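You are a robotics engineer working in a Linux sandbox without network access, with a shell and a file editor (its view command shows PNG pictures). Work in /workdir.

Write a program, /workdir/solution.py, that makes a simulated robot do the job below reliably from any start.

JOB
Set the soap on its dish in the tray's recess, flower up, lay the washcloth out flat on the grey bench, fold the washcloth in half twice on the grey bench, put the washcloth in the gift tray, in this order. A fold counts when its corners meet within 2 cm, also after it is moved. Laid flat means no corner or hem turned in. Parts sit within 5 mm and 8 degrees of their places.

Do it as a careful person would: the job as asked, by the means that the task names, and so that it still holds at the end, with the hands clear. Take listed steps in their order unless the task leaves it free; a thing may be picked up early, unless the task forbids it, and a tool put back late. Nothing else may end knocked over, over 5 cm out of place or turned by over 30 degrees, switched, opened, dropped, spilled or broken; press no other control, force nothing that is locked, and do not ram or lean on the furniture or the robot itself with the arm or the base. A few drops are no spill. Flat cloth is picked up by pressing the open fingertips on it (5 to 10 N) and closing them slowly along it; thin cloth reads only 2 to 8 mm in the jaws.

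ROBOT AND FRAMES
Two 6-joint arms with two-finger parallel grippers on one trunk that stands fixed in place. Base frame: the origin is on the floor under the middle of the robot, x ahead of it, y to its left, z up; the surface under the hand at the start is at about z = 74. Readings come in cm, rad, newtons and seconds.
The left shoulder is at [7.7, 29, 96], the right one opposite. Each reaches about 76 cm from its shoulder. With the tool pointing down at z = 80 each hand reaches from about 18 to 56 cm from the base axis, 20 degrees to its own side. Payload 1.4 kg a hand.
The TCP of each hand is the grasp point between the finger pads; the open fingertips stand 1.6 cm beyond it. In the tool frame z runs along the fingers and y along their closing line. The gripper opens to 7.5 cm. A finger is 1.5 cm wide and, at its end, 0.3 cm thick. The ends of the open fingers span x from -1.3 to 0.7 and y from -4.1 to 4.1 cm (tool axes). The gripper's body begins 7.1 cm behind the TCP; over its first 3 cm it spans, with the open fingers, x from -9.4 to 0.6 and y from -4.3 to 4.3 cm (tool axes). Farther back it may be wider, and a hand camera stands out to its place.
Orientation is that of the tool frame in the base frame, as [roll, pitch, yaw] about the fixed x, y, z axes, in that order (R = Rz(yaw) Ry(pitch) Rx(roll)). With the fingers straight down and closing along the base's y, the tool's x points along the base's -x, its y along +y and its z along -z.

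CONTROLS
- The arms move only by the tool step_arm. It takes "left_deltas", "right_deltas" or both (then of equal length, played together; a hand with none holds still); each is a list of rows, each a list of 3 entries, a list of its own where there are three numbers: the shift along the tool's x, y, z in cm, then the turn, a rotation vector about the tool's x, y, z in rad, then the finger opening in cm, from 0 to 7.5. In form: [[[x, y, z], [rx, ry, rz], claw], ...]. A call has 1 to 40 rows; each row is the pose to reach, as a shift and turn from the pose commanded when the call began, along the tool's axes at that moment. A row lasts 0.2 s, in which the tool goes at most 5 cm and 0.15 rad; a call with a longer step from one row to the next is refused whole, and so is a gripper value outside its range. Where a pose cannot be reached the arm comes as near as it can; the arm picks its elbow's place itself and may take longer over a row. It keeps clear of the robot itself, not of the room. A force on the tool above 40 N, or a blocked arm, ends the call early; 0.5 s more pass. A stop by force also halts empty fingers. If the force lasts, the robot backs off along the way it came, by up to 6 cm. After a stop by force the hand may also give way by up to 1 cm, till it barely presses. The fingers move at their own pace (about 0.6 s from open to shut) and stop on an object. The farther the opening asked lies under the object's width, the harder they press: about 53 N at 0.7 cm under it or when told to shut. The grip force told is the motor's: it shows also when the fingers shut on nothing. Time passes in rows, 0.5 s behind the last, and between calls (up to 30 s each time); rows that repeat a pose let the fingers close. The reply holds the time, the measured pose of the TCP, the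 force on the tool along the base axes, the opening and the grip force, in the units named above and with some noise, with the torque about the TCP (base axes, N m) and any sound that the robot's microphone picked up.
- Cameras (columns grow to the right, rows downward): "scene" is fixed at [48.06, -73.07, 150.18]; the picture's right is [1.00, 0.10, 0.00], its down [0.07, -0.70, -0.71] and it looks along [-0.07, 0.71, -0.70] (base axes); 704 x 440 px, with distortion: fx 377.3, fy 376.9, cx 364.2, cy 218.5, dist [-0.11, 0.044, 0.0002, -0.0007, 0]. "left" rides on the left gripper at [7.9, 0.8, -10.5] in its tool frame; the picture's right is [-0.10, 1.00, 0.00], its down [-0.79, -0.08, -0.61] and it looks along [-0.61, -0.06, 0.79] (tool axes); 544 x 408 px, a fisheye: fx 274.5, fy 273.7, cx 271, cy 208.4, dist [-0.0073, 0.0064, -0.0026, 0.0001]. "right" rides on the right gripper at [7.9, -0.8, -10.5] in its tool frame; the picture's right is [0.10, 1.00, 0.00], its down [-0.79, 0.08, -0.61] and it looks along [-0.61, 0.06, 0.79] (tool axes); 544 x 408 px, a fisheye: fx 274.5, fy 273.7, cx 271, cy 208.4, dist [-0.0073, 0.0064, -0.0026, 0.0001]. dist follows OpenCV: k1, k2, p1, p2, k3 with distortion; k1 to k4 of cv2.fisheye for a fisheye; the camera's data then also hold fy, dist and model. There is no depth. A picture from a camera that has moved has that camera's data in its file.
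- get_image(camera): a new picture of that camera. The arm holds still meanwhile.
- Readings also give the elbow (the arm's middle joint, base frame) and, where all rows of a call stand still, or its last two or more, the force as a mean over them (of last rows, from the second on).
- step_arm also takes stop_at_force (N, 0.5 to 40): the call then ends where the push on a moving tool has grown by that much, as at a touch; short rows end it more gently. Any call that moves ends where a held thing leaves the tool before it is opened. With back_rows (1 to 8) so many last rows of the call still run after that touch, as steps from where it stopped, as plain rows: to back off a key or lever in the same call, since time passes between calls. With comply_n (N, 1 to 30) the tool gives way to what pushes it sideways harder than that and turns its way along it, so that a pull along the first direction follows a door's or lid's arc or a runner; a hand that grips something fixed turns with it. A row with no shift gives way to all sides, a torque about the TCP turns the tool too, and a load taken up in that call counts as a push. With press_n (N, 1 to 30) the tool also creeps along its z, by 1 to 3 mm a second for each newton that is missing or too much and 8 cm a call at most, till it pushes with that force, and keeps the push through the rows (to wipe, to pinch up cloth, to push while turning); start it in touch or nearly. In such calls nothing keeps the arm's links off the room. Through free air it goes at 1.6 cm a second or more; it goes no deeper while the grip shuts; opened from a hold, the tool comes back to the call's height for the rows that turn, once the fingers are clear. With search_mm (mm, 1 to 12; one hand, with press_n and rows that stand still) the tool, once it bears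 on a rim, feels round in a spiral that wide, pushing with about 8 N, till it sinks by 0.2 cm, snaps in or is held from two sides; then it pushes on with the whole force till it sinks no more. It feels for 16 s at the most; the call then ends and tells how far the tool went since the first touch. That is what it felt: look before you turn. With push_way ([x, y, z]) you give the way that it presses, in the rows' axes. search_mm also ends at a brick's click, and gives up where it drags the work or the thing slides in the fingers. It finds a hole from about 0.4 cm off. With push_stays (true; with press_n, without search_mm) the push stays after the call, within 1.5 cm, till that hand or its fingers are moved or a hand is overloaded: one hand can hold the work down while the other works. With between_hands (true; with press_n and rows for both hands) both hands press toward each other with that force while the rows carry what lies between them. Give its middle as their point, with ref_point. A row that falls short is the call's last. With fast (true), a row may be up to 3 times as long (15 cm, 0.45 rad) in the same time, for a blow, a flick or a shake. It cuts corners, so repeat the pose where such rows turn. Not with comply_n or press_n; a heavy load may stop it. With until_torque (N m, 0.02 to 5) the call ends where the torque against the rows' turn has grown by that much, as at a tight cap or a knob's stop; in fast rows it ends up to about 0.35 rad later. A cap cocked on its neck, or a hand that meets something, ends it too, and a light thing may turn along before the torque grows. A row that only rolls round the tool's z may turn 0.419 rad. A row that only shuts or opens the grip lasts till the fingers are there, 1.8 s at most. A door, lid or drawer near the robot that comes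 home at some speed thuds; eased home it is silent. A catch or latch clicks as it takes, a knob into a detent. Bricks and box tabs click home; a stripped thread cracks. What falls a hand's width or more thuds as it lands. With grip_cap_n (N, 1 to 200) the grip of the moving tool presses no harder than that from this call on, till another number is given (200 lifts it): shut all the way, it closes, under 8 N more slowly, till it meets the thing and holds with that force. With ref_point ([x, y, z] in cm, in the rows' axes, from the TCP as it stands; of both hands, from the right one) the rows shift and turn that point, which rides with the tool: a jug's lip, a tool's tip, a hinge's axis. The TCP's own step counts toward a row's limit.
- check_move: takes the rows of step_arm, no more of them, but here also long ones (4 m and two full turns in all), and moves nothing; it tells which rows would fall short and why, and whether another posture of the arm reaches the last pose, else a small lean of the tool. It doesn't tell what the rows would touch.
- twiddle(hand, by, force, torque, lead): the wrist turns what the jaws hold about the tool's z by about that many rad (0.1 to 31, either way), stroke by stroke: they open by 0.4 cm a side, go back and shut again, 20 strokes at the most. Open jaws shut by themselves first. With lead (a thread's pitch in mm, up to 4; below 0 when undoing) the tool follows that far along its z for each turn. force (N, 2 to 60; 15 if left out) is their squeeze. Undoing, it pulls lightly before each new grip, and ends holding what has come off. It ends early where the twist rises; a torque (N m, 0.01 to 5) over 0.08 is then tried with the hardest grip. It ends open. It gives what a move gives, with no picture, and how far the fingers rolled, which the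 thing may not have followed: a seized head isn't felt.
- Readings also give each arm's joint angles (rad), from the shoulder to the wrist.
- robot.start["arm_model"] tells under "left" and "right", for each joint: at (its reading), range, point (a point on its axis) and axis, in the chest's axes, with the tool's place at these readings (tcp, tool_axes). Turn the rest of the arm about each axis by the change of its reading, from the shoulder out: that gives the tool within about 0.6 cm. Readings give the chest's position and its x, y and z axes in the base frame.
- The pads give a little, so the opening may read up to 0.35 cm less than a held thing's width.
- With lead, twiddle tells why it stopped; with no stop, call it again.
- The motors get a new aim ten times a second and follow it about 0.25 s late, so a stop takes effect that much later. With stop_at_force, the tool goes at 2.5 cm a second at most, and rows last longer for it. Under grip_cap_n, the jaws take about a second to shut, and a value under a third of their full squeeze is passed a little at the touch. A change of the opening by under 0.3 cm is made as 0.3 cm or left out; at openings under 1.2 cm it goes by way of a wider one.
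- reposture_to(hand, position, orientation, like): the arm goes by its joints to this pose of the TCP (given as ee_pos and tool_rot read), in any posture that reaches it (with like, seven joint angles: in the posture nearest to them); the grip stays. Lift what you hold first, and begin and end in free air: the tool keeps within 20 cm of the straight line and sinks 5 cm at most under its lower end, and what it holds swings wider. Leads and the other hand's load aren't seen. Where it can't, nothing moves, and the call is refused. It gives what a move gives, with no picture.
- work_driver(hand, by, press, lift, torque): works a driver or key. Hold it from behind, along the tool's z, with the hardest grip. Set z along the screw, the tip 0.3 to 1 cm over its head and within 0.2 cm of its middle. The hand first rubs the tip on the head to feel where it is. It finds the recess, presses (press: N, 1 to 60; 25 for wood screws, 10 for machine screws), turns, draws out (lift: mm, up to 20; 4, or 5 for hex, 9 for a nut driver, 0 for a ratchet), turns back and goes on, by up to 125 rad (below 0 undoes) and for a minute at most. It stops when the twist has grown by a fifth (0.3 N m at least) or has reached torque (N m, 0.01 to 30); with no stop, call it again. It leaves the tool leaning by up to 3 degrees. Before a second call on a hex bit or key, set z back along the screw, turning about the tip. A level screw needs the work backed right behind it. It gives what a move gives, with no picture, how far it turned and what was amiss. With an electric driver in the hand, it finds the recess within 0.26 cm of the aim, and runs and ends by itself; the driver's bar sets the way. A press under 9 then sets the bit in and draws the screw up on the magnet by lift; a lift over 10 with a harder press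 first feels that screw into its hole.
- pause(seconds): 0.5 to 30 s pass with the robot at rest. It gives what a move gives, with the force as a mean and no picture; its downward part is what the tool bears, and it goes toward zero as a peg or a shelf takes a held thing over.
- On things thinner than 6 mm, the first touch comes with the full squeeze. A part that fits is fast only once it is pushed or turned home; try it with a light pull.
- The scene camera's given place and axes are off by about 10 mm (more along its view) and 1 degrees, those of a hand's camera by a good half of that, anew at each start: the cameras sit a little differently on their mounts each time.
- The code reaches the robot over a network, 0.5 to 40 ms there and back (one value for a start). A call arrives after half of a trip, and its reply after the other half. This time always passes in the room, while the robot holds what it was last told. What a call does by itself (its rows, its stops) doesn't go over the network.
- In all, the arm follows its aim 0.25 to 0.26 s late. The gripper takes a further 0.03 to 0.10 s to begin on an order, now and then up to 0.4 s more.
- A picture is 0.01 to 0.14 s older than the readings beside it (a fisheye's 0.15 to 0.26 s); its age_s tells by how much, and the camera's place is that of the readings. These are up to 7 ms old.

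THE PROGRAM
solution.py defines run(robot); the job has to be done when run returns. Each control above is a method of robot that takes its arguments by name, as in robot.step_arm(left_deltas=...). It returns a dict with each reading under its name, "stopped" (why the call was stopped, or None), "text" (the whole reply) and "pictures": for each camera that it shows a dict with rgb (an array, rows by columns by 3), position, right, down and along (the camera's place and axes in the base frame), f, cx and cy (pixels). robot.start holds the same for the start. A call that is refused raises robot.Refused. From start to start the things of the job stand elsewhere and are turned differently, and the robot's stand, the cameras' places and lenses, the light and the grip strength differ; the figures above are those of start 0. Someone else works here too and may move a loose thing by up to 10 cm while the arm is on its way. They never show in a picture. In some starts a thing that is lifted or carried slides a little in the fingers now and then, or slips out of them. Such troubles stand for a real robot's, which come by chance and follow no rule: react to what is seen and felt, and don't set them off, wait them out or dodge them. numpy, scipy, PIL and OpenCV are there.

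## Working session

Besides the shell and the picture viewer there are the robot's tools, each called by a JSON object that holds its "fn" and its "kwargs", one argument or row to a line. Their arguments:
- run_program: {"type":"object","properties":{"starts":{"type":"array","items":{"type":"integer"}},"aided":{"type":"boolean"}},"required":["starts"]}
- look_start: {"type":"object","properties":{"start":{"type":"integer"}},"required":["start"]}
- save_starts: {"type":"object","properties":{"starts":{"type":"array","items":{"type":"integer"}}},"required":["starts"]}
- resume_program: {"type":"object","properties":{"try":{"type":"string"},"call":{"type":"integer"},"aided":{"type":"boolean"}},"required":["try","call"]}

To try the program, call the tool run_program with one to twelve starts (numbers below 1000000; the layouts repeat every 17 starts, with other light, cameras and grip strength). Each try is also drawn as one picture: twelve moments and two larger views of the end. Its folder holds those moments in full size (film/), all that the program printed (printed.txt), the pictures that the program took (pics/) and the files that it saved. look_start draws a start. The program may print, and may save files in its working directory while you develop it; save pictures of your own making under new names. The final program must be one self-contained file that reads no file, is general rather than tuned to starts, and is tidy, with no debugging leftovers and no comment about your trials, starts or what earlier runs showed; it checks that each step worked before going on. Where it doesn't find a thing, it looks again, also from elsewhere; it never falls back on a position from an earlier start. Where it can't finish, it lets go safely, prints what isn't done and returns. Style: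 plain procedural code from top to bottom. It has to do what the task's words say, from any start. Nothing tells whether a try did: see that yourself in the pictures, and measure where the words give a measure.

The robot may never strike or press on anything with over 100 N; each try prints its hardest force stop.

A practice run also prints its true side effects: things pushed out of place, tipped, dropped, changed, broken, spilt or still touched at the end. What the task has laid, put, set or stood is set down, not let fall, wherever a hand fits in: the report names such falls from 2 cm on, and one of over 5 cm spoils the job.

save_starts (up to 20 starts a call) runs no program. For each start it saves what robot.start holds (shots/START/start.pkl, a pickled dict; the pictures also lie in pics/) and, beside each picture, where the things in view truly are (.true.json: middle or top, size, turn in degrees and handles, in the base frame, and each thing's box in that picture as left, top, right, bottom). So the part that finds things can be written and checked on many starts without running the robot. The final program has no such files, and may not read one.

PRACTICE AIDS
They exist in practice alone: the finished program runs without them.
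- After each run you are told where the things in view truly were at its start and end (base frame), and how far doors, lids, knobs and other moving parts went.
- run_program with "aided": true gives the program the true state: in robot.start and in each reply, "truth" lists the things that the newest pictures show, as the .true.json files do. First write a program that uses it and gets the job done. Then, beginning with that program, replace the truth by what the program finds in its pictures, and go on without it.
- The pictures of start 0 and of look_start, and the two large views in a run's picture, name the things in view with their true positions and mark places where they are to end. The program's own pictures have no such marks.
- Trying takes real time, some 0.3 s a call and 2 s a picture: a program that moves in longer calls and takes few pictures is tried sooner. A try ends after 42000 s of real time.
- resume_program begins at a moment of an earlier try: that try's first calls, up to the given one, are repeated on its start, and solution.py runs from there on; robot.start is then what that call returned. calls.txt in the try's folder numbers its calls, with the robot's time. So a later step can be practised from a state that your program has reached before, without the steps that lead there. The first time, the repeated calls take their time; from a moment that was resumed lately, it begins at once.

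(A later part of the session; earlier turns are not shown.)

```bash
cd /workdir && cat src/10_head* src/20_arm*
```

```text
"""Packs a gift tray: dish into the recess, soap onto the dish, washcloth spread, folded twice, laid in.

Lengths are in cm, angles of poses in degrees. A pose is [x, y, z, yaw, pitch, roll, opening] of the
point between the fingertips; yaw 0 closes along the base's y, pitch leans the tips forward.
"""
import cv2
import numpy as np
from scipy.ndimage import gaussian_filter1d, map_coordinates
from scipy.optimize import least_squares
from scipy.spatial.transform import Rotation

HANDS = ("left", "right")
SIDE = {"left": 1.0, "right": -1.0}
UP = np.array([0.0, 0.0, 1.0])
OPEN = 7.5
BENCH_Z = 74.0

# The arm's links and the joint ranges that plans keep to (azimuth, shoulder, elbow, three of the wrist).
SHOULDER_OUT, UPPER_ARM, FOREARM, ELBOW_BEND = 2.0, 26.4, 25.224, 0.2402
WRIST_LINK, TOOL_ASIDE, TOOL_LENGTH = 7.4, 4.4, 16.63
JOINT_LOW = np.array([-2.0, -1.40, 0.75, -1.48, -1.40, -2.0])
JOINT_HIGH = np.array([2.0, 1.95, 2.90, 1.48, 1.40, 2.0])
HOME_JOINTS = np.array([0.0, 0.75, 1.55, 0.84, 0.0, 0.0])
FINGERTIP = np.array([0.45, 0.0, 1.6])
FINGERTIP_SPAN = 7.84

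# The gripper's outermost points from its fingertips, and the robot's cross-beam that they must keep off.
GRIPPER = np.array([[7.5, 0, -12.1], [0.2, 4.3, -8.7], [0.2, -4.3, -8.7], [-9.8, 4.3, -8.7], [-9.8, -4.3, -8.7]])
BEAM_FRONT, BEAM_TOP = 18.7, 86.2
REST = {"left": [21.0, 32.0, 94.0, 0.0], "right": [20.0, -40.0, 92.0, -35.0]}

# The things' sizes; places in the tray are given in its own axes, from the middle of its foot.
TRAY_SIZE = np.array([29.6, 21.2, 3.4])
BOARD_SIZE = np.array([22.0, 11.0, 0.9])
RECESS = np.array([-10.35, 0.0, 2.9])
COMPARTMENT, COMPARTMENT_SIDE, DIVIDER_AT = np.array([4.2, 0.0, 0.6]), 19.6, -5.8
DISH_SIZE = np.array([5.6, 8.6, 2.5])
DISH_BASE, DISH_SLATS, DISH_BAR = 1.5, 1.9, 1.1
SOAP_RADIUS, SOAP_HEIGHT = 2.5, 2.4
CLOTH_SIDE, CLOTH_LAYER = 29.3, 0.28

state = {}
arms = {}
world = {}


class GiveUp(Exception):
    """A step could not be done."""


class Mishap(Exception):
    """The cloth did not come out as meant and has to be taken up anew."""


# ---------------------------------------------------------------- geometry

def spin(vector):
    return Rotation.from_rotvec(vector).as_matrix()


def spin_of(matrix):
    return Rotation.from_matrix(matrix).as_rotvec()


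def yawed(degrees):
    return spin(UP * np.radians(degrees))


def heading(vector):
    return np.degrees(np.arctan2(vector[1], vector[0]))


def towards(degrees):
    return np.array([np.cos(np.radians(degrees)), np.sin(np.radians(degrees))])


def wrap(degrees, period=360.0):
    return (degrees + period / 2) % period - period / 2


def length(vector):
    return np.linalg.norm(vector, axis=-1)


def unit(vector):
    return vector / (length(vector)[..., None] + 1e-9)


def ramp(values, zero, one):
    return np.clip((values - zero) / (one - zero), 0.0, 1.0)


def across(vector):
    """A level direction turned a quarter turn to the left."""
    return np.array([-vector[1], vector[0]])


def tool_axes(yaw, pitch, roll):
    lean = Rotation.from_euler("xyz", [roll, -pitch, yaw], degrees=True).as_matrix()
    return lean @ np.diag([-1.0, 1.0, -1.0])


def tool_angles(axes):
    roll, pitch, yaw = Rotation.from_matrix(axes @ np.diag([-1.0, 1.0, -1.0])).as_euler("xyz", degrees=True)
    return np.array([yaw, -pitch, roll])


def outward(hand, place):
    """The heading from the arm's shoulder to a place."""
    return heading(np.asarray(place)[:2] - arms[hand]["base"][:2])


def forward_kinematics(hand, joints):
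    azimuth, shoulder, elbow, pitch, swing, roll = (np.asarray(joints)[..., i, None] for i in range(6))
    out = np.concatenate([np.cos(azimuth), np.sin(azimuth), 0 * azimuth], -1)
    lean, forearm = np.pi - shoulder - elbow - pitch, shoulder + elbow - ELBOW_BEND
    link = np.sin(lean) * out - np.cos(lean) * UP
    hinge = np.cos(lean) * out + np.sin(lean) * UP
    wrist = (arms[hand]["base"] + WRIST_LINK * link
             + (SHOULDER_OUT + UPPER_ARM * np.sin(shoulder) + FOREARM * np.sin(forearm)) * out
             + (UPPER_ARM * np.cos(shoulder) + FOREARM * np.cos(forearm)) * UP)
    z = np.cos(swing) * link + np.sin(swing) * np.cross(UP, out)
    x = -np.cos(roll) * hinge - np.sin(roll) * np.cross(hinge, z)
    return wrist + TOOL_ASIDE * x + TOOL_LENGTH * z, np.stack([x, np.cross(z, x), z], -1)


def inverse_kinematics(hand, place, axes):
    x, z = axes[:, 0], axes[:, 2]
    wrist = place - TOOL_ASIDE * x - TOOL_LENGTH * z - arms[hand]["base"]
    azimuth = np.arctan2(wrist[1], wrist[0])
    out = np.array([np.cos(azimuth), np.sin(azimuth), 0.0])
    lean = np.arctan2(z @ out, -z[2])
    far = wrist @ out - SHOULDER_OUT - WRIST_LINK * np.sin(lean)
    high = wrist[2] + WRIST_LINK * np.cos(lean)
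    bend = np.arccos(np.clip((far ** 2 + high ** 2 - UPPER_ARM ** 2 - FOREARM ** 2) / (2 * UPPER_ARM * FOREARM), -1, 1))
    shoulder = np.arctan2(far, high) - np.arctan2(FOREARM * np.sin(bend), UPPER_ARM + FOREARM * np.cos(bend))
    hinge = np.cos(lean) * out + np.sin(lean) * UP
    return np.array([azimuth, shoulder, bend + ELBOW_BEND, np.pi - lean - shoulder - bend - ELBOW_BEND,
                     np.arcsin(z[1] * out[0] - z[0] * out[1]), np.arctan2(-x @ np.cross(hinge, z), -x @ hinge)])


def joint_error(joints, errors):
    """True less read joint angles: a constant offset and a sag under the arm's weight."""
    _, shoulder, elbow, pitch, swing, _ = np.moveaxis(np.asarray(joints), -1, 0)
    at_wrist = np.sin(shoulder + elbow + pitch) * np.cos(swing)
    at_elbow = at_wrist + 2.6 * np.sin(shoulder + elbow - ELBOW_BEND)
    at_swing = np.cos(shoulder + elbow + pitch) * np.sin(swing)
    load = np.stack([at_elbow + 4 * np.sin(shoulder), at_elbow, at_wrist, at_swing], -1)
    none = 0 * load[..., :1]
    return errors[:6] + np.concatenate([none, load * errors[6:10], none], -1)


def base_error(hand, errors):
    """The tilt and shift of the whole arm, the shift being given for the tool in its home posture."""
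    tilt, home = spin(np.r_[errors[13:15], 0.0]), HOME_JOINTS
    read, bent = forward_kinematics(hand, np.array([home, home + joint_error(home, errors)]))[0]
    return tilt, read + errors[10:13] - tilt @ bent


def true_kinematics(hand, joints, errors):
    tilt, shift = base_error(hand, errors)
    place, axes = forward_kinematics(hand, joints + joint_error(joints, errors))
    return tilt @ place + shift, tilt @ axes


def set_errors(hand, errors):
    arms[hand].update(errors=errors, base_error=base_error(hand, errors))


def read_tool(hand):
    readings = state["readings"]
    return np.array(readings[hand + "_ee_pos"]), Rotation.from_euler("xyz", readings[hand + "_tool_rot"]).as_matrix()


def read_joints(hand):
    return inverse_kinematics(hand, *read_tool(hand))


def true_tool(hand):
    """Where the fingertips are now, and the tool's axes, with the arm's errors taken out."""
    place, axes = true_kinematics(hand, read_joints(hand), arms[hand]["errors"])
    return place + axes @ arms[hand]["tip"], axes


def true_pose(hand):
    place, axes = true_tool(hand)
    return np.r_[place, tool_angles(axes), arms[hand]["aim"][6]]


def joints_for(hand, pose, lean=0.0):
    """The joint readings that bring the fingertips to a pose, leant outward by so many degrees."""
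    along = towards(outward(hand, pose))
    axes = spin(np.radians(lean) * np.array([along[1], -along[0], 0.0])) @ tool_axes(*pose[3:6])
    tilt, shift = arms[hand]["base_error"]
    joints = inverse_kinematics(hand, (pose[:3] - axes @ arms[hand]["tip"] - shift) @ tilt, tilt.T @ axes)
    return joints - joint_error(joints - joint_error(joints, arms[hand]["errors"]), arms[hand]["errors"])


def reachable(hand, pose, lean=0.0, margin=0.0):
    joints = joints_for(hand, np.asarray(pose, float), lean)
    return bool(np.all(joints > JOINT_LOW + margin) and np.all(joints < JOINT_HIGH - margin))


def needed_lean(hand, pose):
    """The least lean, outward or else inward, with which the arm reaches a pose, or None."""
    if reachable(hand, pose):
        return 0.0
    for lean in (*range(5, 95, 5), *range(-5, -35, -5)):
        if reachable(hand, pose, lean):
            short, enough = lean - 5.0 * np.sign(lean), float(lean)
            while abs(enough - short) > 0.2:
                middle = (short + enough) / 2
                short, enough = (short, middle) if reachable(hand, pose, middle) else (middle, enough)
            return enough
    return None


def clear_of_beam(pose, margin=0.0):
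    points = pose[:3] + GRIPPER @ tool_axes(*pose[3:6]).T
    return bool(np.all((points[:, 0] > BEAM_FRONT + margin) | (points[:, 2] > BEAM_TOP + margin / 3)))


def pitched(hand, pose, most=40):
    """The pose with the least further pitch that the arm reaches it with, or None."""
    for pitch in np.arange(pose[4], most + 0.1, 2.0):
        trial = np.r_[pose[:4], pitch, pose[5:]]
        if reachable(hand, trial, margin=0.02) and clear_of_beam(trial):
            return trial
    return None


def pose_at(place, z, yaw, pitch=0.0, roll=0.0, opening=0.0):
    return np.r_[place[0], place[1], z, yaw, pitch, roll, opening]


def shifted(pose, shift):
    return pose + np.r_[shift, np.zeros(7 - len(shift))]


def raised(pose, height):
    return shifted(pose, UP * height)


def opened(pose, opening):
    return np.r_[pose[:6], opening]


# ---------------------------------------------------------------- motion

def begin(robot):
    state.update(robot=robot, readings=dict(robot.start), bench_tint={})
    world.clear()
    chest = np.array(robot.start["chest position"])
    for hand in HANDS:
        points = np.array(robot.start["arm_model"][hand]["point"])
        arms[hand] = {"base": np.round(chest + [points[0, 0], points[0, 1], points[1, 2]], 1),
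                      "tip": FINGERTIP, "aim": np.r_[np.zeros(6), robot.start[hand + "_finger_gap"]]}
        set_errors(hand, ERROR_MEAN)
        take_bearings(hand)


def take_bearings(hand):
    """Goes on from the measured pose, where the commanded one is not known."""
    arms[hand].update(sent=read_tool(hand), aim=true_pose(hand))


def aim_of(hand):
    return arms[hand]["aim"].copy()


def opening_of(hand):
    return state["readings"][hand + "_finger_gap"]


def line(start, goal, step=4.0):
    """Rows from one pose to another, at most a step apart."""
    change = goal - start
    count = int(np.ceil(max(length(change[:3]) / step, np.abs(change[3:6]).sum() / (1.7 * max(step, 2.0)), 1.0)))
    return [start + change * (i + 1) / count for i in range(count)]


def through(start, goals, step=4.0):
    rows = []
    for goal in goals:
        rows += line(rows[-1] if rows else start, goal, step)
    return rows


def stretched(rows, start, count):
    """The same path in so many rows."""
    path = np.array([start] + list(rows))
    at = np.linspace(0, len(rows), count + 1)[1:]
    return list(np.array([np.interp(at, np.arange(len(path)), column) for column in path.T]).T)


def commands_for(paths):
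    """Turns poses into the arms' own terms, with rows put in where a step would be too long."""
    count = max(len(rows) for rows in paths.values())
    joints = {}
    for hand, rows in paths.items():
        joints[hand] = [np.r_[inverse_kinematics(hand, *arms[hand]["sent"]), arms[hand]["aim"][6]]]
        for pose in stretched(rows, arms[hand]["aim"], count):
            lean = needed_lean(hand, pose)
            if lean is None:
                raise GiveUp(f"the {hand} hand does not reach {np.round(pose[:4])}")
            joints[hand].append(np.r_[joints_for(hand, pose, lean), pose[6]])
    parts = np.ones(count)
    for hand in paths:
        places, axes = forward_kinematics(hand, np.array(joints[hand])[:, :6])
        turns = length(spin_of(axes[1:] @ axes[:-1].transpose(0, 2, 1)))
        bends = np.abs(np.diff(joints[hand], axis=0))[:, :6].max(1)
        parts = np.ceil(np.max([parts, turns / 0.13, bends / 0.16, length(np.diff(places, axis=0)) / 4.6], 0))
    at = np.concatenate([i + np.arange(1, n + 1) / n for i, n in enumerate(parts)])
    commands = {}
    for hand in paths:
        rows = np.array([np.interp(at, np.arange(count + 1), column) for column in np.array(joints[hand]).T]).T
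        commands[hand] = (*forward_kinematics(hand, rows[:, :6]), rows[:, 6])
    return commands


def play(paths, **options):
    """Runs rows of poses for one hand or both. Returns why the arm stopped early, or None."""
    commands = commands_for(paths)
    count = len(next(iter(commands.values()))[2])
    size = 40 if options else 20
    for first in range(0, count, size):
        deltas = {}
        for hand, (places, axes, openings) in commands.items():
            place, frame = arms[hand]["sent"]
            span = range(first, min(first + size, count))
            deltas[hand + "_deltas"] = [[((places[i] - place) @ frame).round(2).tolist(),
                                         spin_of(frame.T @ axes[i]).round(4).tolist(),
                                         float(openings[i].clip(0, OPEN).round(2))] for i in span]
            arms[hand]["sent"] = places[span[-1]], axes[span[-1]]
            arms[hand]["aim"] = opened(paths[hand][-1], openings[span[-1]])
        reply = state["robot"].step_arm(**deltas, **options)
        state["readings"].update(reply)
        reason = reply["stopped"] or next((key for key in reply if "out of reach" in key), None)
        if reason:
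            for hand in paths:
                take_bearings(hand)
            return reason
    return None


def move(hand, *goals, step=4.0, **options):
    return play({hand: through(aim_of(hand), goals, step)}, **options)


def move_both(goals, step=4.0):
    return play({hand: line(aim_of(hand), goal, step) for hand, goal in goals.items()})


def set_opening(hand, opening, **options):
    return play({hand: [opened(aim_of(hand), opening)]}, **options)


def come_to_rest(hand):
    for _ in range(4):
        before = read_joints(hand)
        state["readings"].update(state["robot"].pause(seconds=0.5))
        if np.abs(read_joints(hand) - before).max() < 0.02:
            break


def settle(hand, goal, within=0.15, tries=3, from_here=False):
    """Moves to a pose in free air and works off what the joints' friction leaves. Tells whether it got there."""
    if not from_here and move(hand, goal, step=2.0):
        return False
    for _ in range(tries):
        miss = goal[:3] - true_tool(hand)[0]
        if length(miss) < within or length(miss) > 2.5 or move(hand, shifted(aim_of(hand), 0.8 * miss)):
            break
    return length(goal[:3] - true_tool(hand)[0]) < within + 0.7


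def press(hand, force, rows, **options):
    """Pushes straight down with a force while the hand goes through these rows."""
    down = (-UP @ arms[hand]["sent"][1]).tolist()
    play({hand: rows}, press_n=force, push_way=down, **options)
    take_bearings(hand)
    place, axes = arms[hand]["sent"]
    arms[hand]["sent"] = place - UP * force / 12.0, axes
    arms[hand]["aim"][2] -= force / 12.0


def lift_off(hand, height, step=1.0):
    """Rises from a touch, after which the arm's command is known again."""
    move(hand, raised(aim_of(hand), height), step=step)
    place, axes = read_tool(hand)
    arms[hand].update(sent=(place, axes), aim=true_pose(hand))


def rest_pose(hand):
    return np.r_[REST[hand], 0.0, 0.0, arms[hand]["aim"][6]]


def travel(hand, goal, height=86.0):
    """Goes to a pose by way of a height that clears all that lies on the bench."""
    start = aim_of(hand)
    legs = [raised(start, height - start[2])] if start[2] < height - 0.5 else []
    legs += [raised(goal, height - goal[2])] if goal[2] < height - 0.5 else []
    return move(hand, *legs, goal)


def park(*hands):
    for hand in hands:
        if length(aim_of(hand)[:3] - rest_pose(hand)[:3]) > 1.0:
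            travel(hand, rest_pose(hand))
```

```bash
cd /workdir && cat src/60_cloth* src/70_spread*
```

```text
# ---------------------------------------------------------------- seeing the cloth

CLOTH_Z = BENCH_Z + CLOTH_LAYER
OUTLINE_STEP = 0.25


def cloth_shape(views, z=CLOTH_Z):
    """The cloth's silhouette on a level: its middle, area and outline, and where that outline is truly seen."""
    layers = np.array([mapped(view, "cloth", z) for view in views])
    known = np.isfinite(layers).sum(0)
    mask = (np.nansum(layers, 0) > 0.55 * known) & (known > 0) & (MAP[..., 0] > world["front"] - 4)
    mask = cv2.morphologyEx(mask.astype(np.uint8), cv2.MORPH_CLOSE, np.ones((3, 3), np.uint8))
    count, labels, stats, _ = cv2.connectedComponentsWithStats(mask)
    if count < 2 or stats[1:, cv2.CC_STAT_AREA].max() * MAP_CELL ** 2 < 25:
        return None
    mask = labels == 1 + stats[1:, cv2.CC_STAT_AREA].argmax()
    contour = max(cv2.findContours(mask.astype(np.uint8), cv2.RETR_EXTERNAL, cv2.CHAIN_APPROX_NONE)[0], key=len)[:, 0]
    points = gaussian_filter1d(MAP[contour[:, 1], contour[:, 0]], 1.5, axis=0, mode="wrap")
    way = np.r_[0, np.cumsum(length(np.diff(points, axis=0)))]
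    points = np.array([np.interp(np.arange(0, way[-1], OUTLINE_STEP), way, column) for column in points.T]).T
    area = cv2.contourArea(points.astype(np.float32), oriented=True)
    points = points if area > 0 else points[::-1]
    tangents = unit(np.roll(points, -2, 0) - np.roll(points, 2, 0))
    points = points + MAP_CELL / 2 * tangents @ [[0, -1], [1, 0]]
    return {"points": points, "tangents": tangents, "seen": on_map(distance_to(known == 0), points) > 0.6,
            "middle": MAP[mask].mean(0), "area": abs(area), "mask": mask}


def seen_shape(views, z=CLOTH_Z):
    shape = cloth_shape(views, z)
    if shape is None:
        raise Mishap("the washcloth is not where it was expected")
    return shape


def bends(shape, reach=4.0):
    """At each point of the outline: the angle it makes, the way inward, and how crooked its two edges are."""
    points, steps = shape["points"], int(reach / OUTLINE_STEP)
    edges, crooked, seen = [], 0.0, shape["seen"].copy()
    for sense in (-1, 1):
        near, far = np.roll(points, 3 * sense, 0), np.roll(points, steps * sense, 0)
        edges.append(unit(far - near))
        for i in range(steps):
            off = np.roll(points, i * sense, 0) - near
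            crooked = np.maximum(crooked, np.abs(off[:, 0] * edges[-1][:, 1] - off[:, 1] * edges[-1][:, 0]))
            seen &= np.roll(shape["seen"], i * sense)
    angles = (heading(edges[1].T) - heading(edges[0].T)) % 360
    return angles, unit(edges[0] + edges[1]), np.where(seen, crooked, 9.0)


def farthest(shape, way):
    return shape["points"][np.argmax(shape["points"] @ way)]


def fit_corner(shape, corner, ways, span=7.0):
    """Fits the two edges that leave a corner about along these ways. Gives corner and ways, or None."""
    for reach in (2.5, 1.0, 0.5):
        lines = []
        for way in ways:
            along, off = (shape["points"] - corner) @ way, (shape["points"] - corner) @ across(way)
            near = (shape["seen"] & (along > 1.2) & (along < span) & (np.abs(off) < reach + 0.1 * along)
                    & (np.abs(shape["tangents"] @ way) > 0.8))
            if near.sum() < 8:
                return None
            slope, shift = np.polyfit(along[near], off[near], 1)
            lines.append((corner + shift * across(way), unit(way + np.clip(slope, -0.35, 0.35) * across(way))))
        (first, first_way), (second, second_way) = lines
        corner = first + first_way * np.linalg.lstsq(np.c_[first_way, -second_way], second - first, rcond=None)[0][0]
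    return corner, first_way, second_way


def fit_sheet(shape):
    """The four corners of a silhouette that is about a rectangle: near left, near right, far right, far left."""
    middle, _, turn = cv2.minAreaRect(shape["points"].astype(np.float32))
    ahead = towards(wrap(turn, 90))
    corners = []
    for forth, aside in ((-1, 1), (-1, -1), (1, -1), (1, 1)):
        ways = -forth * ahead, -aside * across(ahead)
        tip = farthest(shape, -ways[0] - ways[1])
        fit = fit_corner(shape, tip, ways)
        corners.append(tip if fit is None or length(fit[0] - tip) > 3 else fit[0])
    return np.array(corners)


def sheet_axes(corners):
    """The way ahead and the way to the left along a sheet's edges."""
    ahead = corners[2] + corners[3] - corners[0] - corners[1]
    left = corners[0] + corners[3] - corners[1] - corners[2]
    ahead = unit(ahead - across(left))
    return ahead, across(ahead)


def sheet_faults(shape, corners):
    """A sheet's sides (left, near, right, far), and how far its silhouette strays from their outline."""
    outline = corners.astype(np.float32)
    strays = [abs(cv2.pointPolygonTest(outline, tuple(point), True)) for point in shape["points"][shape["seen"]]]
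    blunt = max(length(shape["points"] - corner).min() for corner in corners)
    return length(corners - np.roll(corners, 1, 0)), max(strays), blunt


def look_down(place, z=CLOTH_Z):
    """Looks at the bench about a place with both hands' cameras, and gives the cloth's silhouette."""
    x, y = np.clip(place[0] - 7, 26, 52), np.clip(place[1], -22, 18)
    low = {hand: raised(aim_of(hand), 86 - aim_of(hand)[2]) for hand in HANDS if aim_of(hand)[2] < 85}
    if low:
        move_both(low)
    move_both({hand: pose_at([x, y + 14 * SIDE[hand]], 102, 0, opening=OPEN) for hand in HANDS})
    return cloth_shape([look(hand) for hand in HANDS], z)


def measure_sheet(place, z=CLOTH_Z):
    """The corners, sides and faults of the cloth, which lies about at a place."""
    shape = look_down(place, z)
    if shape is None:
        raise Mishap("the washcloth is not where it was laid")
    corners = fit_sheet(shape)
    return (corners, *sheet_faults(shape, corners))


def find_cloth():
    """The cloth's silhouette, wherever it lies."""
    park(*HANDS)
    shape = cloth_shape([check_boxes()], BENCH_Z + 1.5)
    for place in ([] if shape is None else [shape["middle"]]) + [(45, 0), (45, -25), (58, 10)]:
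        shape = look_down(place)
        if shape is not None and length(shape["middle"] - place) > 8:
            shape = look_down(shape["middle"])
        if shape is not None:
            return shape
    raise GiveUp("the washcloth was not found")


def find_lane():
    """The y of the middle and of the left side of the bare strip between the tray and the board."""
    near = (world["front"] + 2 < MAP[..., 0]) & (MAP[..., 0] < max(world["front"] + 34, 57))
    right = MAP[near & (beyond_box(MAP, world["tray"], TRAY_SIZE) < 0), 1].max(initial=-40)
    board = np.zeros_like(near) if world["board"] is None else beyond_box(MAP, world["board"], BOARD_SIZE) < 0
    left = MAP[near & board & (MAP[..., 1] > right), 1].min(initial=right + 42)
    return max((left + right) / 2, right + CLOTH_SIDE / 2 + 1.5), left

# ---------------------------------------------------------------- taking hold of the cloth

AHEAD, LEFT = np.array([1.0, 0.0]), np.array([0.0, 1.0])
CLOTH_GRIP = 45
HEM_DEPTH, HEM_ASIDE, HEM_PITCH = 3.3, 1.3, 24
TIP_DEPTH = 3.6


def holds_cloth(hand):
    return opening_of(hand) > 0.12


def pinch(hand, place, yaw, opening):
    """Presses the open fingertips on the cloth and closes them along it. Tells whether they hold it."""
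    level = level_under("cloth", np.asarray(place)) + CLOTH_LAYER
    pose = pitched(hand, pose_at(place, level + 1.0, yaw, opening=opening))
    if pose is None or travel(hand, raised(pose, 3), height=level + 8) or not settle(hand, pose, 0.25, tries=2):
        return False
    openings = [opening] * 8 + list(np.arange(opening - 0.5, 1.4, -0.5)) + [0] * 3
    press(hand, 8, [opened(aim_of(hand), opening) for opening in openings], grip_cap_n=CLOTH_GRIP)
    lift_off(hand, 2.0)
    return holds_cloth(hand)


def scoop(hand, edge, inward, yaw, pitch, layers, depth):
    """One fingertip pins the cloth, the other pushes its edge up against it. Tells whether they hold it."""
    thickness = CLOTH_LAYER * layers - 0.08
    pinned = edge + depth * inward
    sense = np.sign(inward @ across(towards(yaw)))

    def closed_to(opening):
        roll = np.degrees(np.arcsin(min(thickness / np.clip(opening, 1.5, depth), 0.35)))
        return pose_at(pinned - inward * opening / 2, BENCH_Z + 1.0 + thickness / 2, yaw, pitch, sense * roll, opening)

    openings = np.arange(depth + 1.3, 1.2, -0.4)
    for opening in openings[[0, -1]]:
        pose = pitched(hand, closed_to(opening))
        if pose is None:
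            return False
        pitch = pose[4]
    first = closed_to(openings[0])
    if not settle(hand, first, within=0.2, tries=2):
        return False
    slack = aim_of(hand) - first
    rows = [first] * 8 + [closed_to(opening) for opening in openings[1:]] + [opened(closed_to(0.4 * layers), 0)] * 3
    press(hand, 8, [row + slack for row in rows], grip_cap_n=CLOTH_GRIP)
    lift_off(hand, 2.0)
    return opening_of(hand) > 0.12 + 0.2 * (layers - 1)


def take_edge(hand, corner, inward, sideways, aside, yaw, pitch=0.0, layers=1, depth=HEM_DEPTH):
    """Takes the cloth by an edge, so far aside from its corner, after a close look at that corner."""
    for _ in range(3):
        above = pose_at(corner + 1.5 * inward + aside * sideways, BENCH_Z + 7, yaw, pitch, opening=OPEN)
        travel(hand, above, height=BENCH_Z + 7)
        shape = seen_shape([look(hand)], BENCH_Z + 0.7 * CLOTH_LAYER * layers)
        fit = fit_corner(shape, corner, (inward, sideways), span=max(7.0, aside + 3))
        corner, edge_way = (corner, sideways) if fit is None else (fit[0], fit[2])
        if scoop(hand, corner + aside * edge_way, inward, yaw, pitch, layers, depth):
            return
        let_go({hand: -inward})
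    raise Mishap(f"the {hand} hand did not get hold of the washcloth's edge")


def carry(paths, step=3.0):
    """Takes the hands that hold the cloth through these poses."""
    legs = zip(*[zip([aim_of(hand)] + goals, goals) for hand, goals in paths.items()])
    rows = {hand: [] for hand in paths}
    for leg in legs:
        count = max(len(line(start, goal, step)) for start, goal in leg)
        for hand, (start, goal) in zip(paths, leg):
            rows[hand] += list(np.linspace(start, goal, count + 1)[1:])
    if play(rows) or not all(holds_cloth(hand) for hand in paths):
        raise Mishap("the washcloth slipped from the fingers")


def let_go(ways, opening=7.0):
    """Opens the hands, each giving way to the side on which the held hem is to fall, and rises."""
    play({hand: [opened(shifted(aim_of(hand), way * gap / 2), gap) for gap in np.linspace(0, opening, 5)[1:]]
          + [opened(shifted(aim_of(hand), way * opening / 2), opening)] * 2 for hand, way in ways.items()})
    move_both({hand: raised(aim_of(hand), 7) for hand in ways}, step=2.0)


def abreast(stations, middle, width, turns):
    """Poses for both hands, side by side at each x and z, with their own yaw and pitch."""
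    return {hand: [pose_at([x, middle + SIDE[hand] * width / 2], z, *turns[hand]) for x, z in stations] for hand in HANDS}


# ---------------------------------------------------------------- laying the cloth out flat

def likely_corners(shape, hint, missed):
    """Points of the cloth's outline with their ways inward, those most like a corner first."""
    angles, inward, crooked = bends(shape)
    points = shape["points"]
    merit = length(points - shape["middle"]) / 5 - np.abs(angles - 88) / 20 - np.minimum(crooked, 1.0) / 0.25
    merit -= np.maximum(length(points - arms["right"]["base"][:2]) - 55, 0) / 2 + np.maximum(world["front"] - points[:, 0], 0)
    merit -= sum(length(points - tip) < 3 for tip in missed) * 1.5
    if hint is not None:
        merit += 6 * ramp(length(points - hint), 4.0, 1.0)
    return [(points[i], inward[i] if 45 < angles[i] < 150 else unit(shape["middle"] - points[i])) for i in np.argsort(-merit)]


def reached_yaw(hand, place, yaw):
    """This yaw or the opposite one, whichever the hand reaches a place on the bench with, or None."""
    out = outward(hand, place)
    turns = sorted(wrap(yaw - out + np.array([0, 180])), key=abs)
    return next((out + turn for turn in turns if pitched(hand, pose_at(place, BENCH_Z + 1.2, out + turn)) is not None), None)


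def take_a_corner(hint=None, lies_open=False):
    """The right hand takes the likeliest corner. Gives the yaw at which the cloth hangs ahead and to the left."""
    missed = []
    for attempt in range(6):
        shape = find_cloth()
        park("left")
        for tip, way in likely_corners(shape, hint, missed):
            clear = beyond_box(tip - 1.5 * way, world["tray"], TRAY_SIZE) > 2 and (tip - 1.5 * way)[0] > world["front"] + 1.5
            yaw = reached_yaw("right", tip + 1.5 * way, heading(way) + 90)
            if clear and yaw is not None and (lies_open or attempt > 1):
                travel("right", pose_at(tip + 1.5 * way, BENCH_Z + 7, yaw, opening=OPEN))
                held, yaw = scoop("right", tip, way, yaw, 0.0, 1, TIP_DEPTH), -45.0
                break
            place = tip + (2.3 + 0.3 * attempt) * way
            yaw = reached_yaw("right", place, heading(way))
            if yaw is not None:
                held, yaw = pinch("right", place, yaw, 3.5 + 0.5 * attempt), 45.0 if towards(yaw) @ way > 0 else -55.0
                break
        else:
            break
        if held:
            if beyond_box(tip, world["tray"], TRAY_SIZE) < 0:
                high = raised(aim_of("right"), 30)
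                carry({"right": [high, shifted(high, 22 * LEFT)]})
            return yaw
        missed.append(tip)
        let_go({"right": 0 * way})
    raise Mishap("no corner of the washcloth could be taken")


def sight_trail(place, way):
    """Looks at the trailing cloth with the left hand's camera. Gives its silhouette and its tip."""
    for _ in range(2):
        move("left", pose_at(place - 6 * AHEAD, 99, -10, opening=OPEN))
        shape = seen_shape([look("left")])
        at = np.argmax(shape["points"] @ way)
        place = shape["points"][at] - 2 * AHEAD
        if np.roll(shape["seen"], 12 - at)[:25].all():
            break
    return shape, shape["points"][at]


def trail_out(middle, hint):
    """Hangs the cloth by a corner and trails it onto the bench, so that the opposite corner lies open."""
    x = max(world["front"] + 15, 42)
    yaw = take_a_corner(hint)
    for _ in range(4):
        stations = ((0, 95), (12, 116), (11, 111), (-14, 88), (-19, 86))
        carry({"right": [pose_at([x, middle + y], z, yaw + 20 * (y < 0)) for y, z in stations]})
        shape, tip = sight_trail(np.array([x, middle + 15]), LEFT)
        trail = length(tip - [x, middle - 19])
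        print(f"the cloth trails {trail:.1f} cm")
        if trail > 31.5:
            return yaw, shape
        # What hangs lowest is a corner: trailed the other way, it comes to lie before the right hand.
        park("left")
        stations = ((-9, 116), (-12, BENCH_Z + trail + 2), (9, 84), (14, 77))
        carry({"right": [pose_at([x - 2, middle + y], z, 20) for y, z in stations]})
        let_go({"right": 0 * LEFT}, 4.0)
        yaw = take_a_corner(farthest(find_cloth(), -LEFT), lies_open=True)
    raise Mishap("the washcloth would not hang from a corner")


def take_beside_tip(shape):
    """The left hand takes the trailing cloth on its far edge, a hand's width from the tip."""
    for attempt in range(3):
        at = np.argmax(shape["points"] @ LEFT) - int((7.0 - attempt) / OUTLINE_STEP)
        inward = across(unit(shape["points"][(at + 6) % len(shape["points"])] - shape["points"][at - 6]))
        place = shape["points"][at] + 1.5 * inward
        yaw = min(wrap(heading(inward) - 20, 180) + 20, outward("left", place) + 100)
        if pinch("left", place, yaw, 4.0 + attempt):
            return
        let_go({"left": 0 * inward})
        shape = sight_trail(place, LEFT)[0]
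    raise Mishap("the left hand did not get hold of the washcloth")


def take_neighbouring_corner(middle, yaw):
    """Lays the cloth down doubled askew, which frees a corner next to the held one, and takes that."""
    end = np.clip(world["front"] + 29, 52, 59)
    turns = {"left": (0, 0), "right": (yaw + 5, 0)}
    carry(abreast([(42, 100)], middle, 28.5, turns))
    carry(abreast([(end - 24, 101), (end - 5, 82), (end, 76.5)], middle, 30.5, turns))
    let_go({"left": 0 * LEFT}, 3.0)
    move("left", pose_at([end - 17, middle + 4], 96, -20, opening=OPEN))
    shape, held = seen_shape([look("left")]), true_tool("right")[0][:2]
    angles, _, crooked = bends(shape)
    span = length(shape["points"] - held)
    merit = -shape["points"][:, 0] / 3 - np.abs(angles - 90) / 20 - np.minimum(crooked, 1.0) / 0.25 - np.abs(span - 26.5) / 2
    best = np.argmax(merit)
    print(f"the next corner makes {angles[best]:.0f} degrees, {span[best]:.1f} cm from the held one")
    if not (55 < angles[best] < 130 and 20 < span[best] < 31):
        raise Mishap("no second corner of the washcloth came free")
    corner = shape["points"][best]
    to_held = unit(held - corner)
    take_edge("left", corner, across(to_held), to_held, HEM_ASIDE, heading(to_held))


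def lay_toward_robot(middle, width, turns):
    """Lifts the cloth by two neighbouring corners, brushes its hem back and lays it down. Gives its middle."""
    end = max(world["front"] + 3.5, 26) + HEM_DEPTH + 0.5
    start = max(np.mean([aim_of(hand)[0] for hand in HANDS]), end + 10)
    carry(abreast([(start, 100), (end + 30, 104), (end + 32, 104)] + [(end + 32, 104)] * 6, middle, width - 0.5, turns))
    carry(abreast([(end + 31, 100), (end + 24, 97.5), (end + 3, 77.5), (end, 75.4)], middle, width, turns), step=2.2)
    let_go({hand: -AHEAD * (turns[hand][1] == HEM_PITCH) for hand in HANDS}, 6.0)
    return np.array([end + CLOTH_SIDE / 2 - HEM_DEPTH, middle])


def take_near_corners(corners):
    ahead, left = sheet_axes(corners)
    for hand, corner in zip(HANDS, corners):
        take_edge(hand, corner, ahead, -SIDE[hand] * left, HEM_ASIDE, heading(ahead) - 90 * SIDE[hand], HEM_PITCH)


def lay_flat():
    """Lays the cloth out flat between tray and board, from however it lies. Gives its corners."""
    check_boxes()
    middle = find_lane()[0]
    yaw, shape = trail_out(middle, world.pop("corner", None))
    take_beside_tip(shape)
    take_neighbouring_corner(middle, yaw)
    by_hems = {hand: (-90 * SIDE[hand], HEM_PITCH) for hand in HANDS}
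    place = lay_toward_robot(middle, 25.0, dict(by_hems, right=(yaw, 14 * (yaw > 0))))
    for attempt in range(4):
        corners, sides, strays, blunt = measure_sheet(place)
        print(f"laid out with sides {sides.round(1)}, straying {strays:.1f} cm, blunt by {blunt:.1f} cm")
        if attempt > 0 and sides.min() > CLOTH_SIDE - 1.5 and strays < 1.3 and blunt < 1.2:
            return corners
        if attempt == 3 or sides[1] < 21 or sides.min() < 16:
            break
        take_near_corners(corners)
        apart = length(true_tool("left")[0] - true_tool("right")[0])
        place = lay_toward_robot(middle, min(CLOTH_SIDE - 2 * HEM_ASIDE + 0.3, apart + 3.5), by_hems)
    raise Mishap("the washcloth did not come to lie flat")


def uncover(thing):
    """Lifts the cloth off a thing that may lie under it and puts it down clear of that."""
    hidden = find_cloth()["middle"]
    yaw = take_a_corner()
    carry({"right": [pose_at([max(world["front"] + 12, 40), find_lane()[0] - 4], z, yaw) for z in (98, 117)]})
    view = look("scene")
    found = spot_thing(view, thing)
    room = np.min([length(MAP - (hidden if found is None else found[:2])) - 6, MAP[..., 0] - world["front"],
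                   beyond_box(MAP, world["tray"], TRAY_SIZE)], 0)
    if world["board"] is not None:
        room = np.minimum(room, beyond_box(MAP, world["board"], BOARD_SIZE) + 2)
    reach = length(MAP - arms["right"]["base"][:2])
    pile = MAP.reshape(-1, 2)[np.argmax(room - np.maximum(reach - 60, 0) - 50 * (MAP[..., 1] < world["tray"][1]))]
    ends = [pile + 11 * towards(outward("right", pile) + turn) for turn in range(90, 271, 15)]
    end = max(ends, key=lambda end: on_map(room, [end])[0])
    carry({"right": [pose_at(pile, 117, yaw), pose_at(pile, 87, yaw), pose_at(end, BENCH_Z + 2, yaw)]})
    let_go({"right": 0 * end}, 4.0)
```

```bash
cd /workdir && cat src/80_fold*; cat dev/d3.py; cat dev/mk.py
```

```text
# ---------------------------------------------------------------- folding the cloth and laying it in

# A hem that is let go falls this much beyond its depth; the first fold is laid askew by half of what the
# inner layer gains on the outer in the second.
HEM_FALL, FIRST_SKEW = 1.0, 1.0
END_DEPTH, END_ASIDE, END_FALL = 4.0, 4.5, 1.4
STACK_DEPTH, STACK_ASIDE = 4.5, 6.0
HALF = CLOTH_SIDE / 2


def sight_corner(hand, ways, layers):
    """The corner that the held flap is to come down on, and the ways of its edges."""
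    shape = seen_shape([look(hand)], BENCH_Z + 0.7 * CLOTH_LAYER * layers)
    low = shape["points"][shape["seen"] & (length(shape["points"] - aim_of(hand)[:2]) < 20)]
    fit = fit_corner(shape, low[np.argmin(low @ (ways[0] + ways[1]))], ways) if len(low) else None
    if fit is None:
        raise Mishap("the corner to fold onto is not seen")
    return fit


def fold_in_half(corners):
    """Folds the near edge onto the far one, with both hands. Gives the corners of the doubled cloth."""
    ahead, left = sheet_axes(corners)
    take_near_corners(corners)
    far = corners[2:, 0].mean() - 5
    back = np.clip(far - max(world["front"] + 19, 49), 0, aim_of("left")[0] - 26)
    lifted = {hand: raised(shifted(aim_of(hand), -back * ahead), 83 - aim_of(hand)[2]) * [1, 1, 1, 1, 1, 0, 1] for hand in HANDS}
    carry({hand: [pose, shifted(pose, np.r_[(far - back - 11 - pose[0]) * ahead, -1])] for hand, pose in lifted.items()}, step=1.5)
    targets = [sight_corner(hand, (-ahead, -SIDE[hand] * left), 1)[0] for hand in HANDS]
    left = unit(targets[0] - targets[1])
    ahead = -across(left)
    middle = np.mean(targets, 0) - (HEM_DEPTH + HEM_FALL) * ahead - FIRST_SKEW * left
    width = length(aim_of("left")[:2] - aim_of("right")[:2])
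    carry({hand: [pose_at(middle + SIDE[hand] * width / 2 * left - short * ahead, z, heading(ahead) - 90 * SIDE[hand], HEM_PITCH)
                  for short, z in ((2.5, 80), (0.5, 77.5), (0, 75.6))] for hand in HANDS}, step=1.2)
    let_go({hand: ahead for hand in HANDS})
    corners, sides, strays, blunt = measure_sheet(middle - 3 * ahead, BENCH_Z + 0.5)
    print(f"folded once with sides {sides.round(1)}, straying {strays:.1f} cm, blunt by {blunt:.1f} cm")
    if np.abs(sides - [HALF, CLOTH_SIDE, HALF, CLOTH_SIDE]).max() > 2.5:
        raise Mishap("the first fold is not true")
    return corners


def fold_again(corners):
    """Folds the left end onto the right one, with the left hand. Gives the corners of the stack."""
    ahead, left = sheet_axes(corners)
    park("right")
    take_edge("left", corners[3], -left, -ahead, END_ASIDE, heading(ahead), layers=2, depth=END_DEPTH)
    end = corners[2, 1] + 6
    back = max(min(find_lane()[1] - HALF - 1.5, -2) - end, 0)
    pose = raised(shifted(aim_of("left"), back * left), 83 - aim_of("left")[2]) * [1, 1, 1, 1, 1, 0, 1]
    carry({"left": [pose, shifted(pose, np.r_[(end + back + 12 - pose[1]) * left, -0.5])]}, step=1.5)
    corner, left, _ = sight_corner("left", (left, -ahead), 2)
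    ahead = -across(left)
    goal = corner + (END_DEPTH + END_FALL) * left - END_ASIDE * ahead
    carry({"left": [pose_at(goal + short * left, z, heading(ahead), pose[4]) for short, z in ((2.5, 80.5), (0.5, 78), (0, 76.3))]},
          step=1.2)
    let_go({"left": -left}, OPEN)
    corners, sides, strays, blunt = measure_sheet(corner + HALF / 2 * (left - ahead), BENCH_Z + 1.0)
    print(f"folded twice with sides {sides.round(1)}, straying {strays:.1f} cm, blunt by {blunt:.1f} cm")
    if np.abs(sides - HALF).max() > 2.5:
        raise Mishap("the second fold is not true")
    return corners


def lay_in_tray(corners):
    """Takes all four layers by their open side and lays the stack into the compartment."""
    ahead, left = sheet_axes(corners)
    park(*HANDS)
    check_boxes()
    middle = on_tray(COMPARTMENT)
    tray_left = across(towards(middle[3]))
    over = middle[:2] + (HALF / 2 - STACK_ASIDE) * towards(middle[3])
    last = pitched("right", pose_at(over - (HALF / 2 - STACK_DEPTH - 0.5) * tray_left, middle[2] + 2.0, middle[3], roll=8))
    if last is None:
        raise GiveUp("the tray is out of reach")
    take_edge("right", corners[2], left, -ahead, STACK_ASIDE, heading(ahead), last[4], layers=4, depth=STACK_DEPTH)
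    pose = aim_of("right")
    path = [shifted(pose, np.r_[2 * left, 5]), pose_at(pose[:2] + 4 * left, 95, pose[3], pose[4])]
    path += [pose_at(over + 6.5 * tray_left, z, middle[3], last[4]) for z in (95, 86.5)]
    carry({"right": path + [last]}, step=1.8)
    let_go({"right": -0.6 * tray_left}, 6.0)
    move("right", pose_at(middle[:2] - 1.5 * towards(middle[3]), 94, middle[3], opening=OPEN))
    shape = seen_shape([look("right")], middle[2] + 1.0)
    corners = fit_sheet(shape)
    sides, strays, blunt = sheet_faults(shape, corners)
    print(f"laid in with sides {sides.round(1)}, straying {strays:.1f} cm, blunt by {blunt:.1f} cm")
    if np.abs(sides - HALF).max() > 2.5 or beyond_box(corners, middle, np.full(2, COMPARTMENT_SIDE)).max() > 0.3:
        raise Mishap("the folded washcloth does not lie neatly in the tray")


# ---------------------------------------------------------------- the job

CLOTH_ATTEMPTS = 6


def free_hands():
    """Lowers what the hands still hold to the bench, lets go and draws them back."""
    holding = [hand for hand in HANDS if 0.12 < opening_of(hand) < 2.5]
    if holding:
        middle = find_lane()[0]
        width = length(aim_of("left")[:2] - aim_of("right")[:2]) if len(holding) == 2 else 0.0
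        for z in (max(aim_of(holding[0])[2], 88), BENCH_Z + 4):
            move_both({hand: np.r_[world["front"] + 16, middle + SIDE[hand] * min(width, 24) / 2, z, aim_of(hand)[3:5], 0, 0]
                       for hand in holding})
    play({hand: [opened(aim_of(hand), OPEN)] * 3 for hand in HANDS})
    park(*HANDS)


def pack_cloth():
    for _ in range(CLOTH_ATTEMPTS):
        try:
            lay_in_tray(fold_again(fold_in_half(lay_flat())))
            return
        except Mishap as mishap:
            print(f"starting over with the washcloth: {mishap}")
            free_hands()
    raise GiveUp("the washcloth would not come out right")


def run(robot):
    begin(robot)
    to_do = ["dish in the recess", "soap on the dish", "washcloth laid flat, folded twice and in the tray"]
    try:
        calibrate()
        for thing in ("dish", "soap"):
            put_in_tray(thing)
            to_do.pop(0)
        pack_cloth()
        to_do.pop(0)
    except (GiveUp, Mishap, robot.Refused) as trouble:
        print(f"stopped: {trouble}")
    free_hands()
    print("not done: " + "; ".join(to_do) if to_do else "all done")
_calibrate = calibrate
def calibrate():
    k = key_of(state['robot'])
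    if k in CALS:
        load_cal(pickle.loads(CALS[k])); move_both({h: opened(rest_pose(h), OPEN) for h in HANDS})
        world['tray'][3] = wrap(world['tray'][3], 180); world['front'] = find_front_edge(look('scene'))
    else:
        _calibrate(); pickle.dump((k, cal_state()), open('cal.pkl', 'wb'))
CLOTH_ATTEMPTS = 2
import sys,glob,pickle,os
os.chdir('/workdir')
s=''.join(open(f).read() for f in sorted(glob.glob('src/*.py')))
if len(sys.argv)>1:
    s+=open('dev/harness.py').read()
    cals={};starts={}
    for f in sorted(glob.glob('runs/*/cal.pkl')):
        k,c=pickle.load(open(f,'rb')); cals[k]=pickle.dumps(c); starts[k]=int(f.split('start')[1].split('/')[0])
    if sys.argv[1]!='log':
        s+='CALS=%r\nSTARTS=%r\n'%(cals,starts)+open(sys.argv[1]).read()
open('solution.py','w').write(s); compile(s,'solution.py','exec')
```

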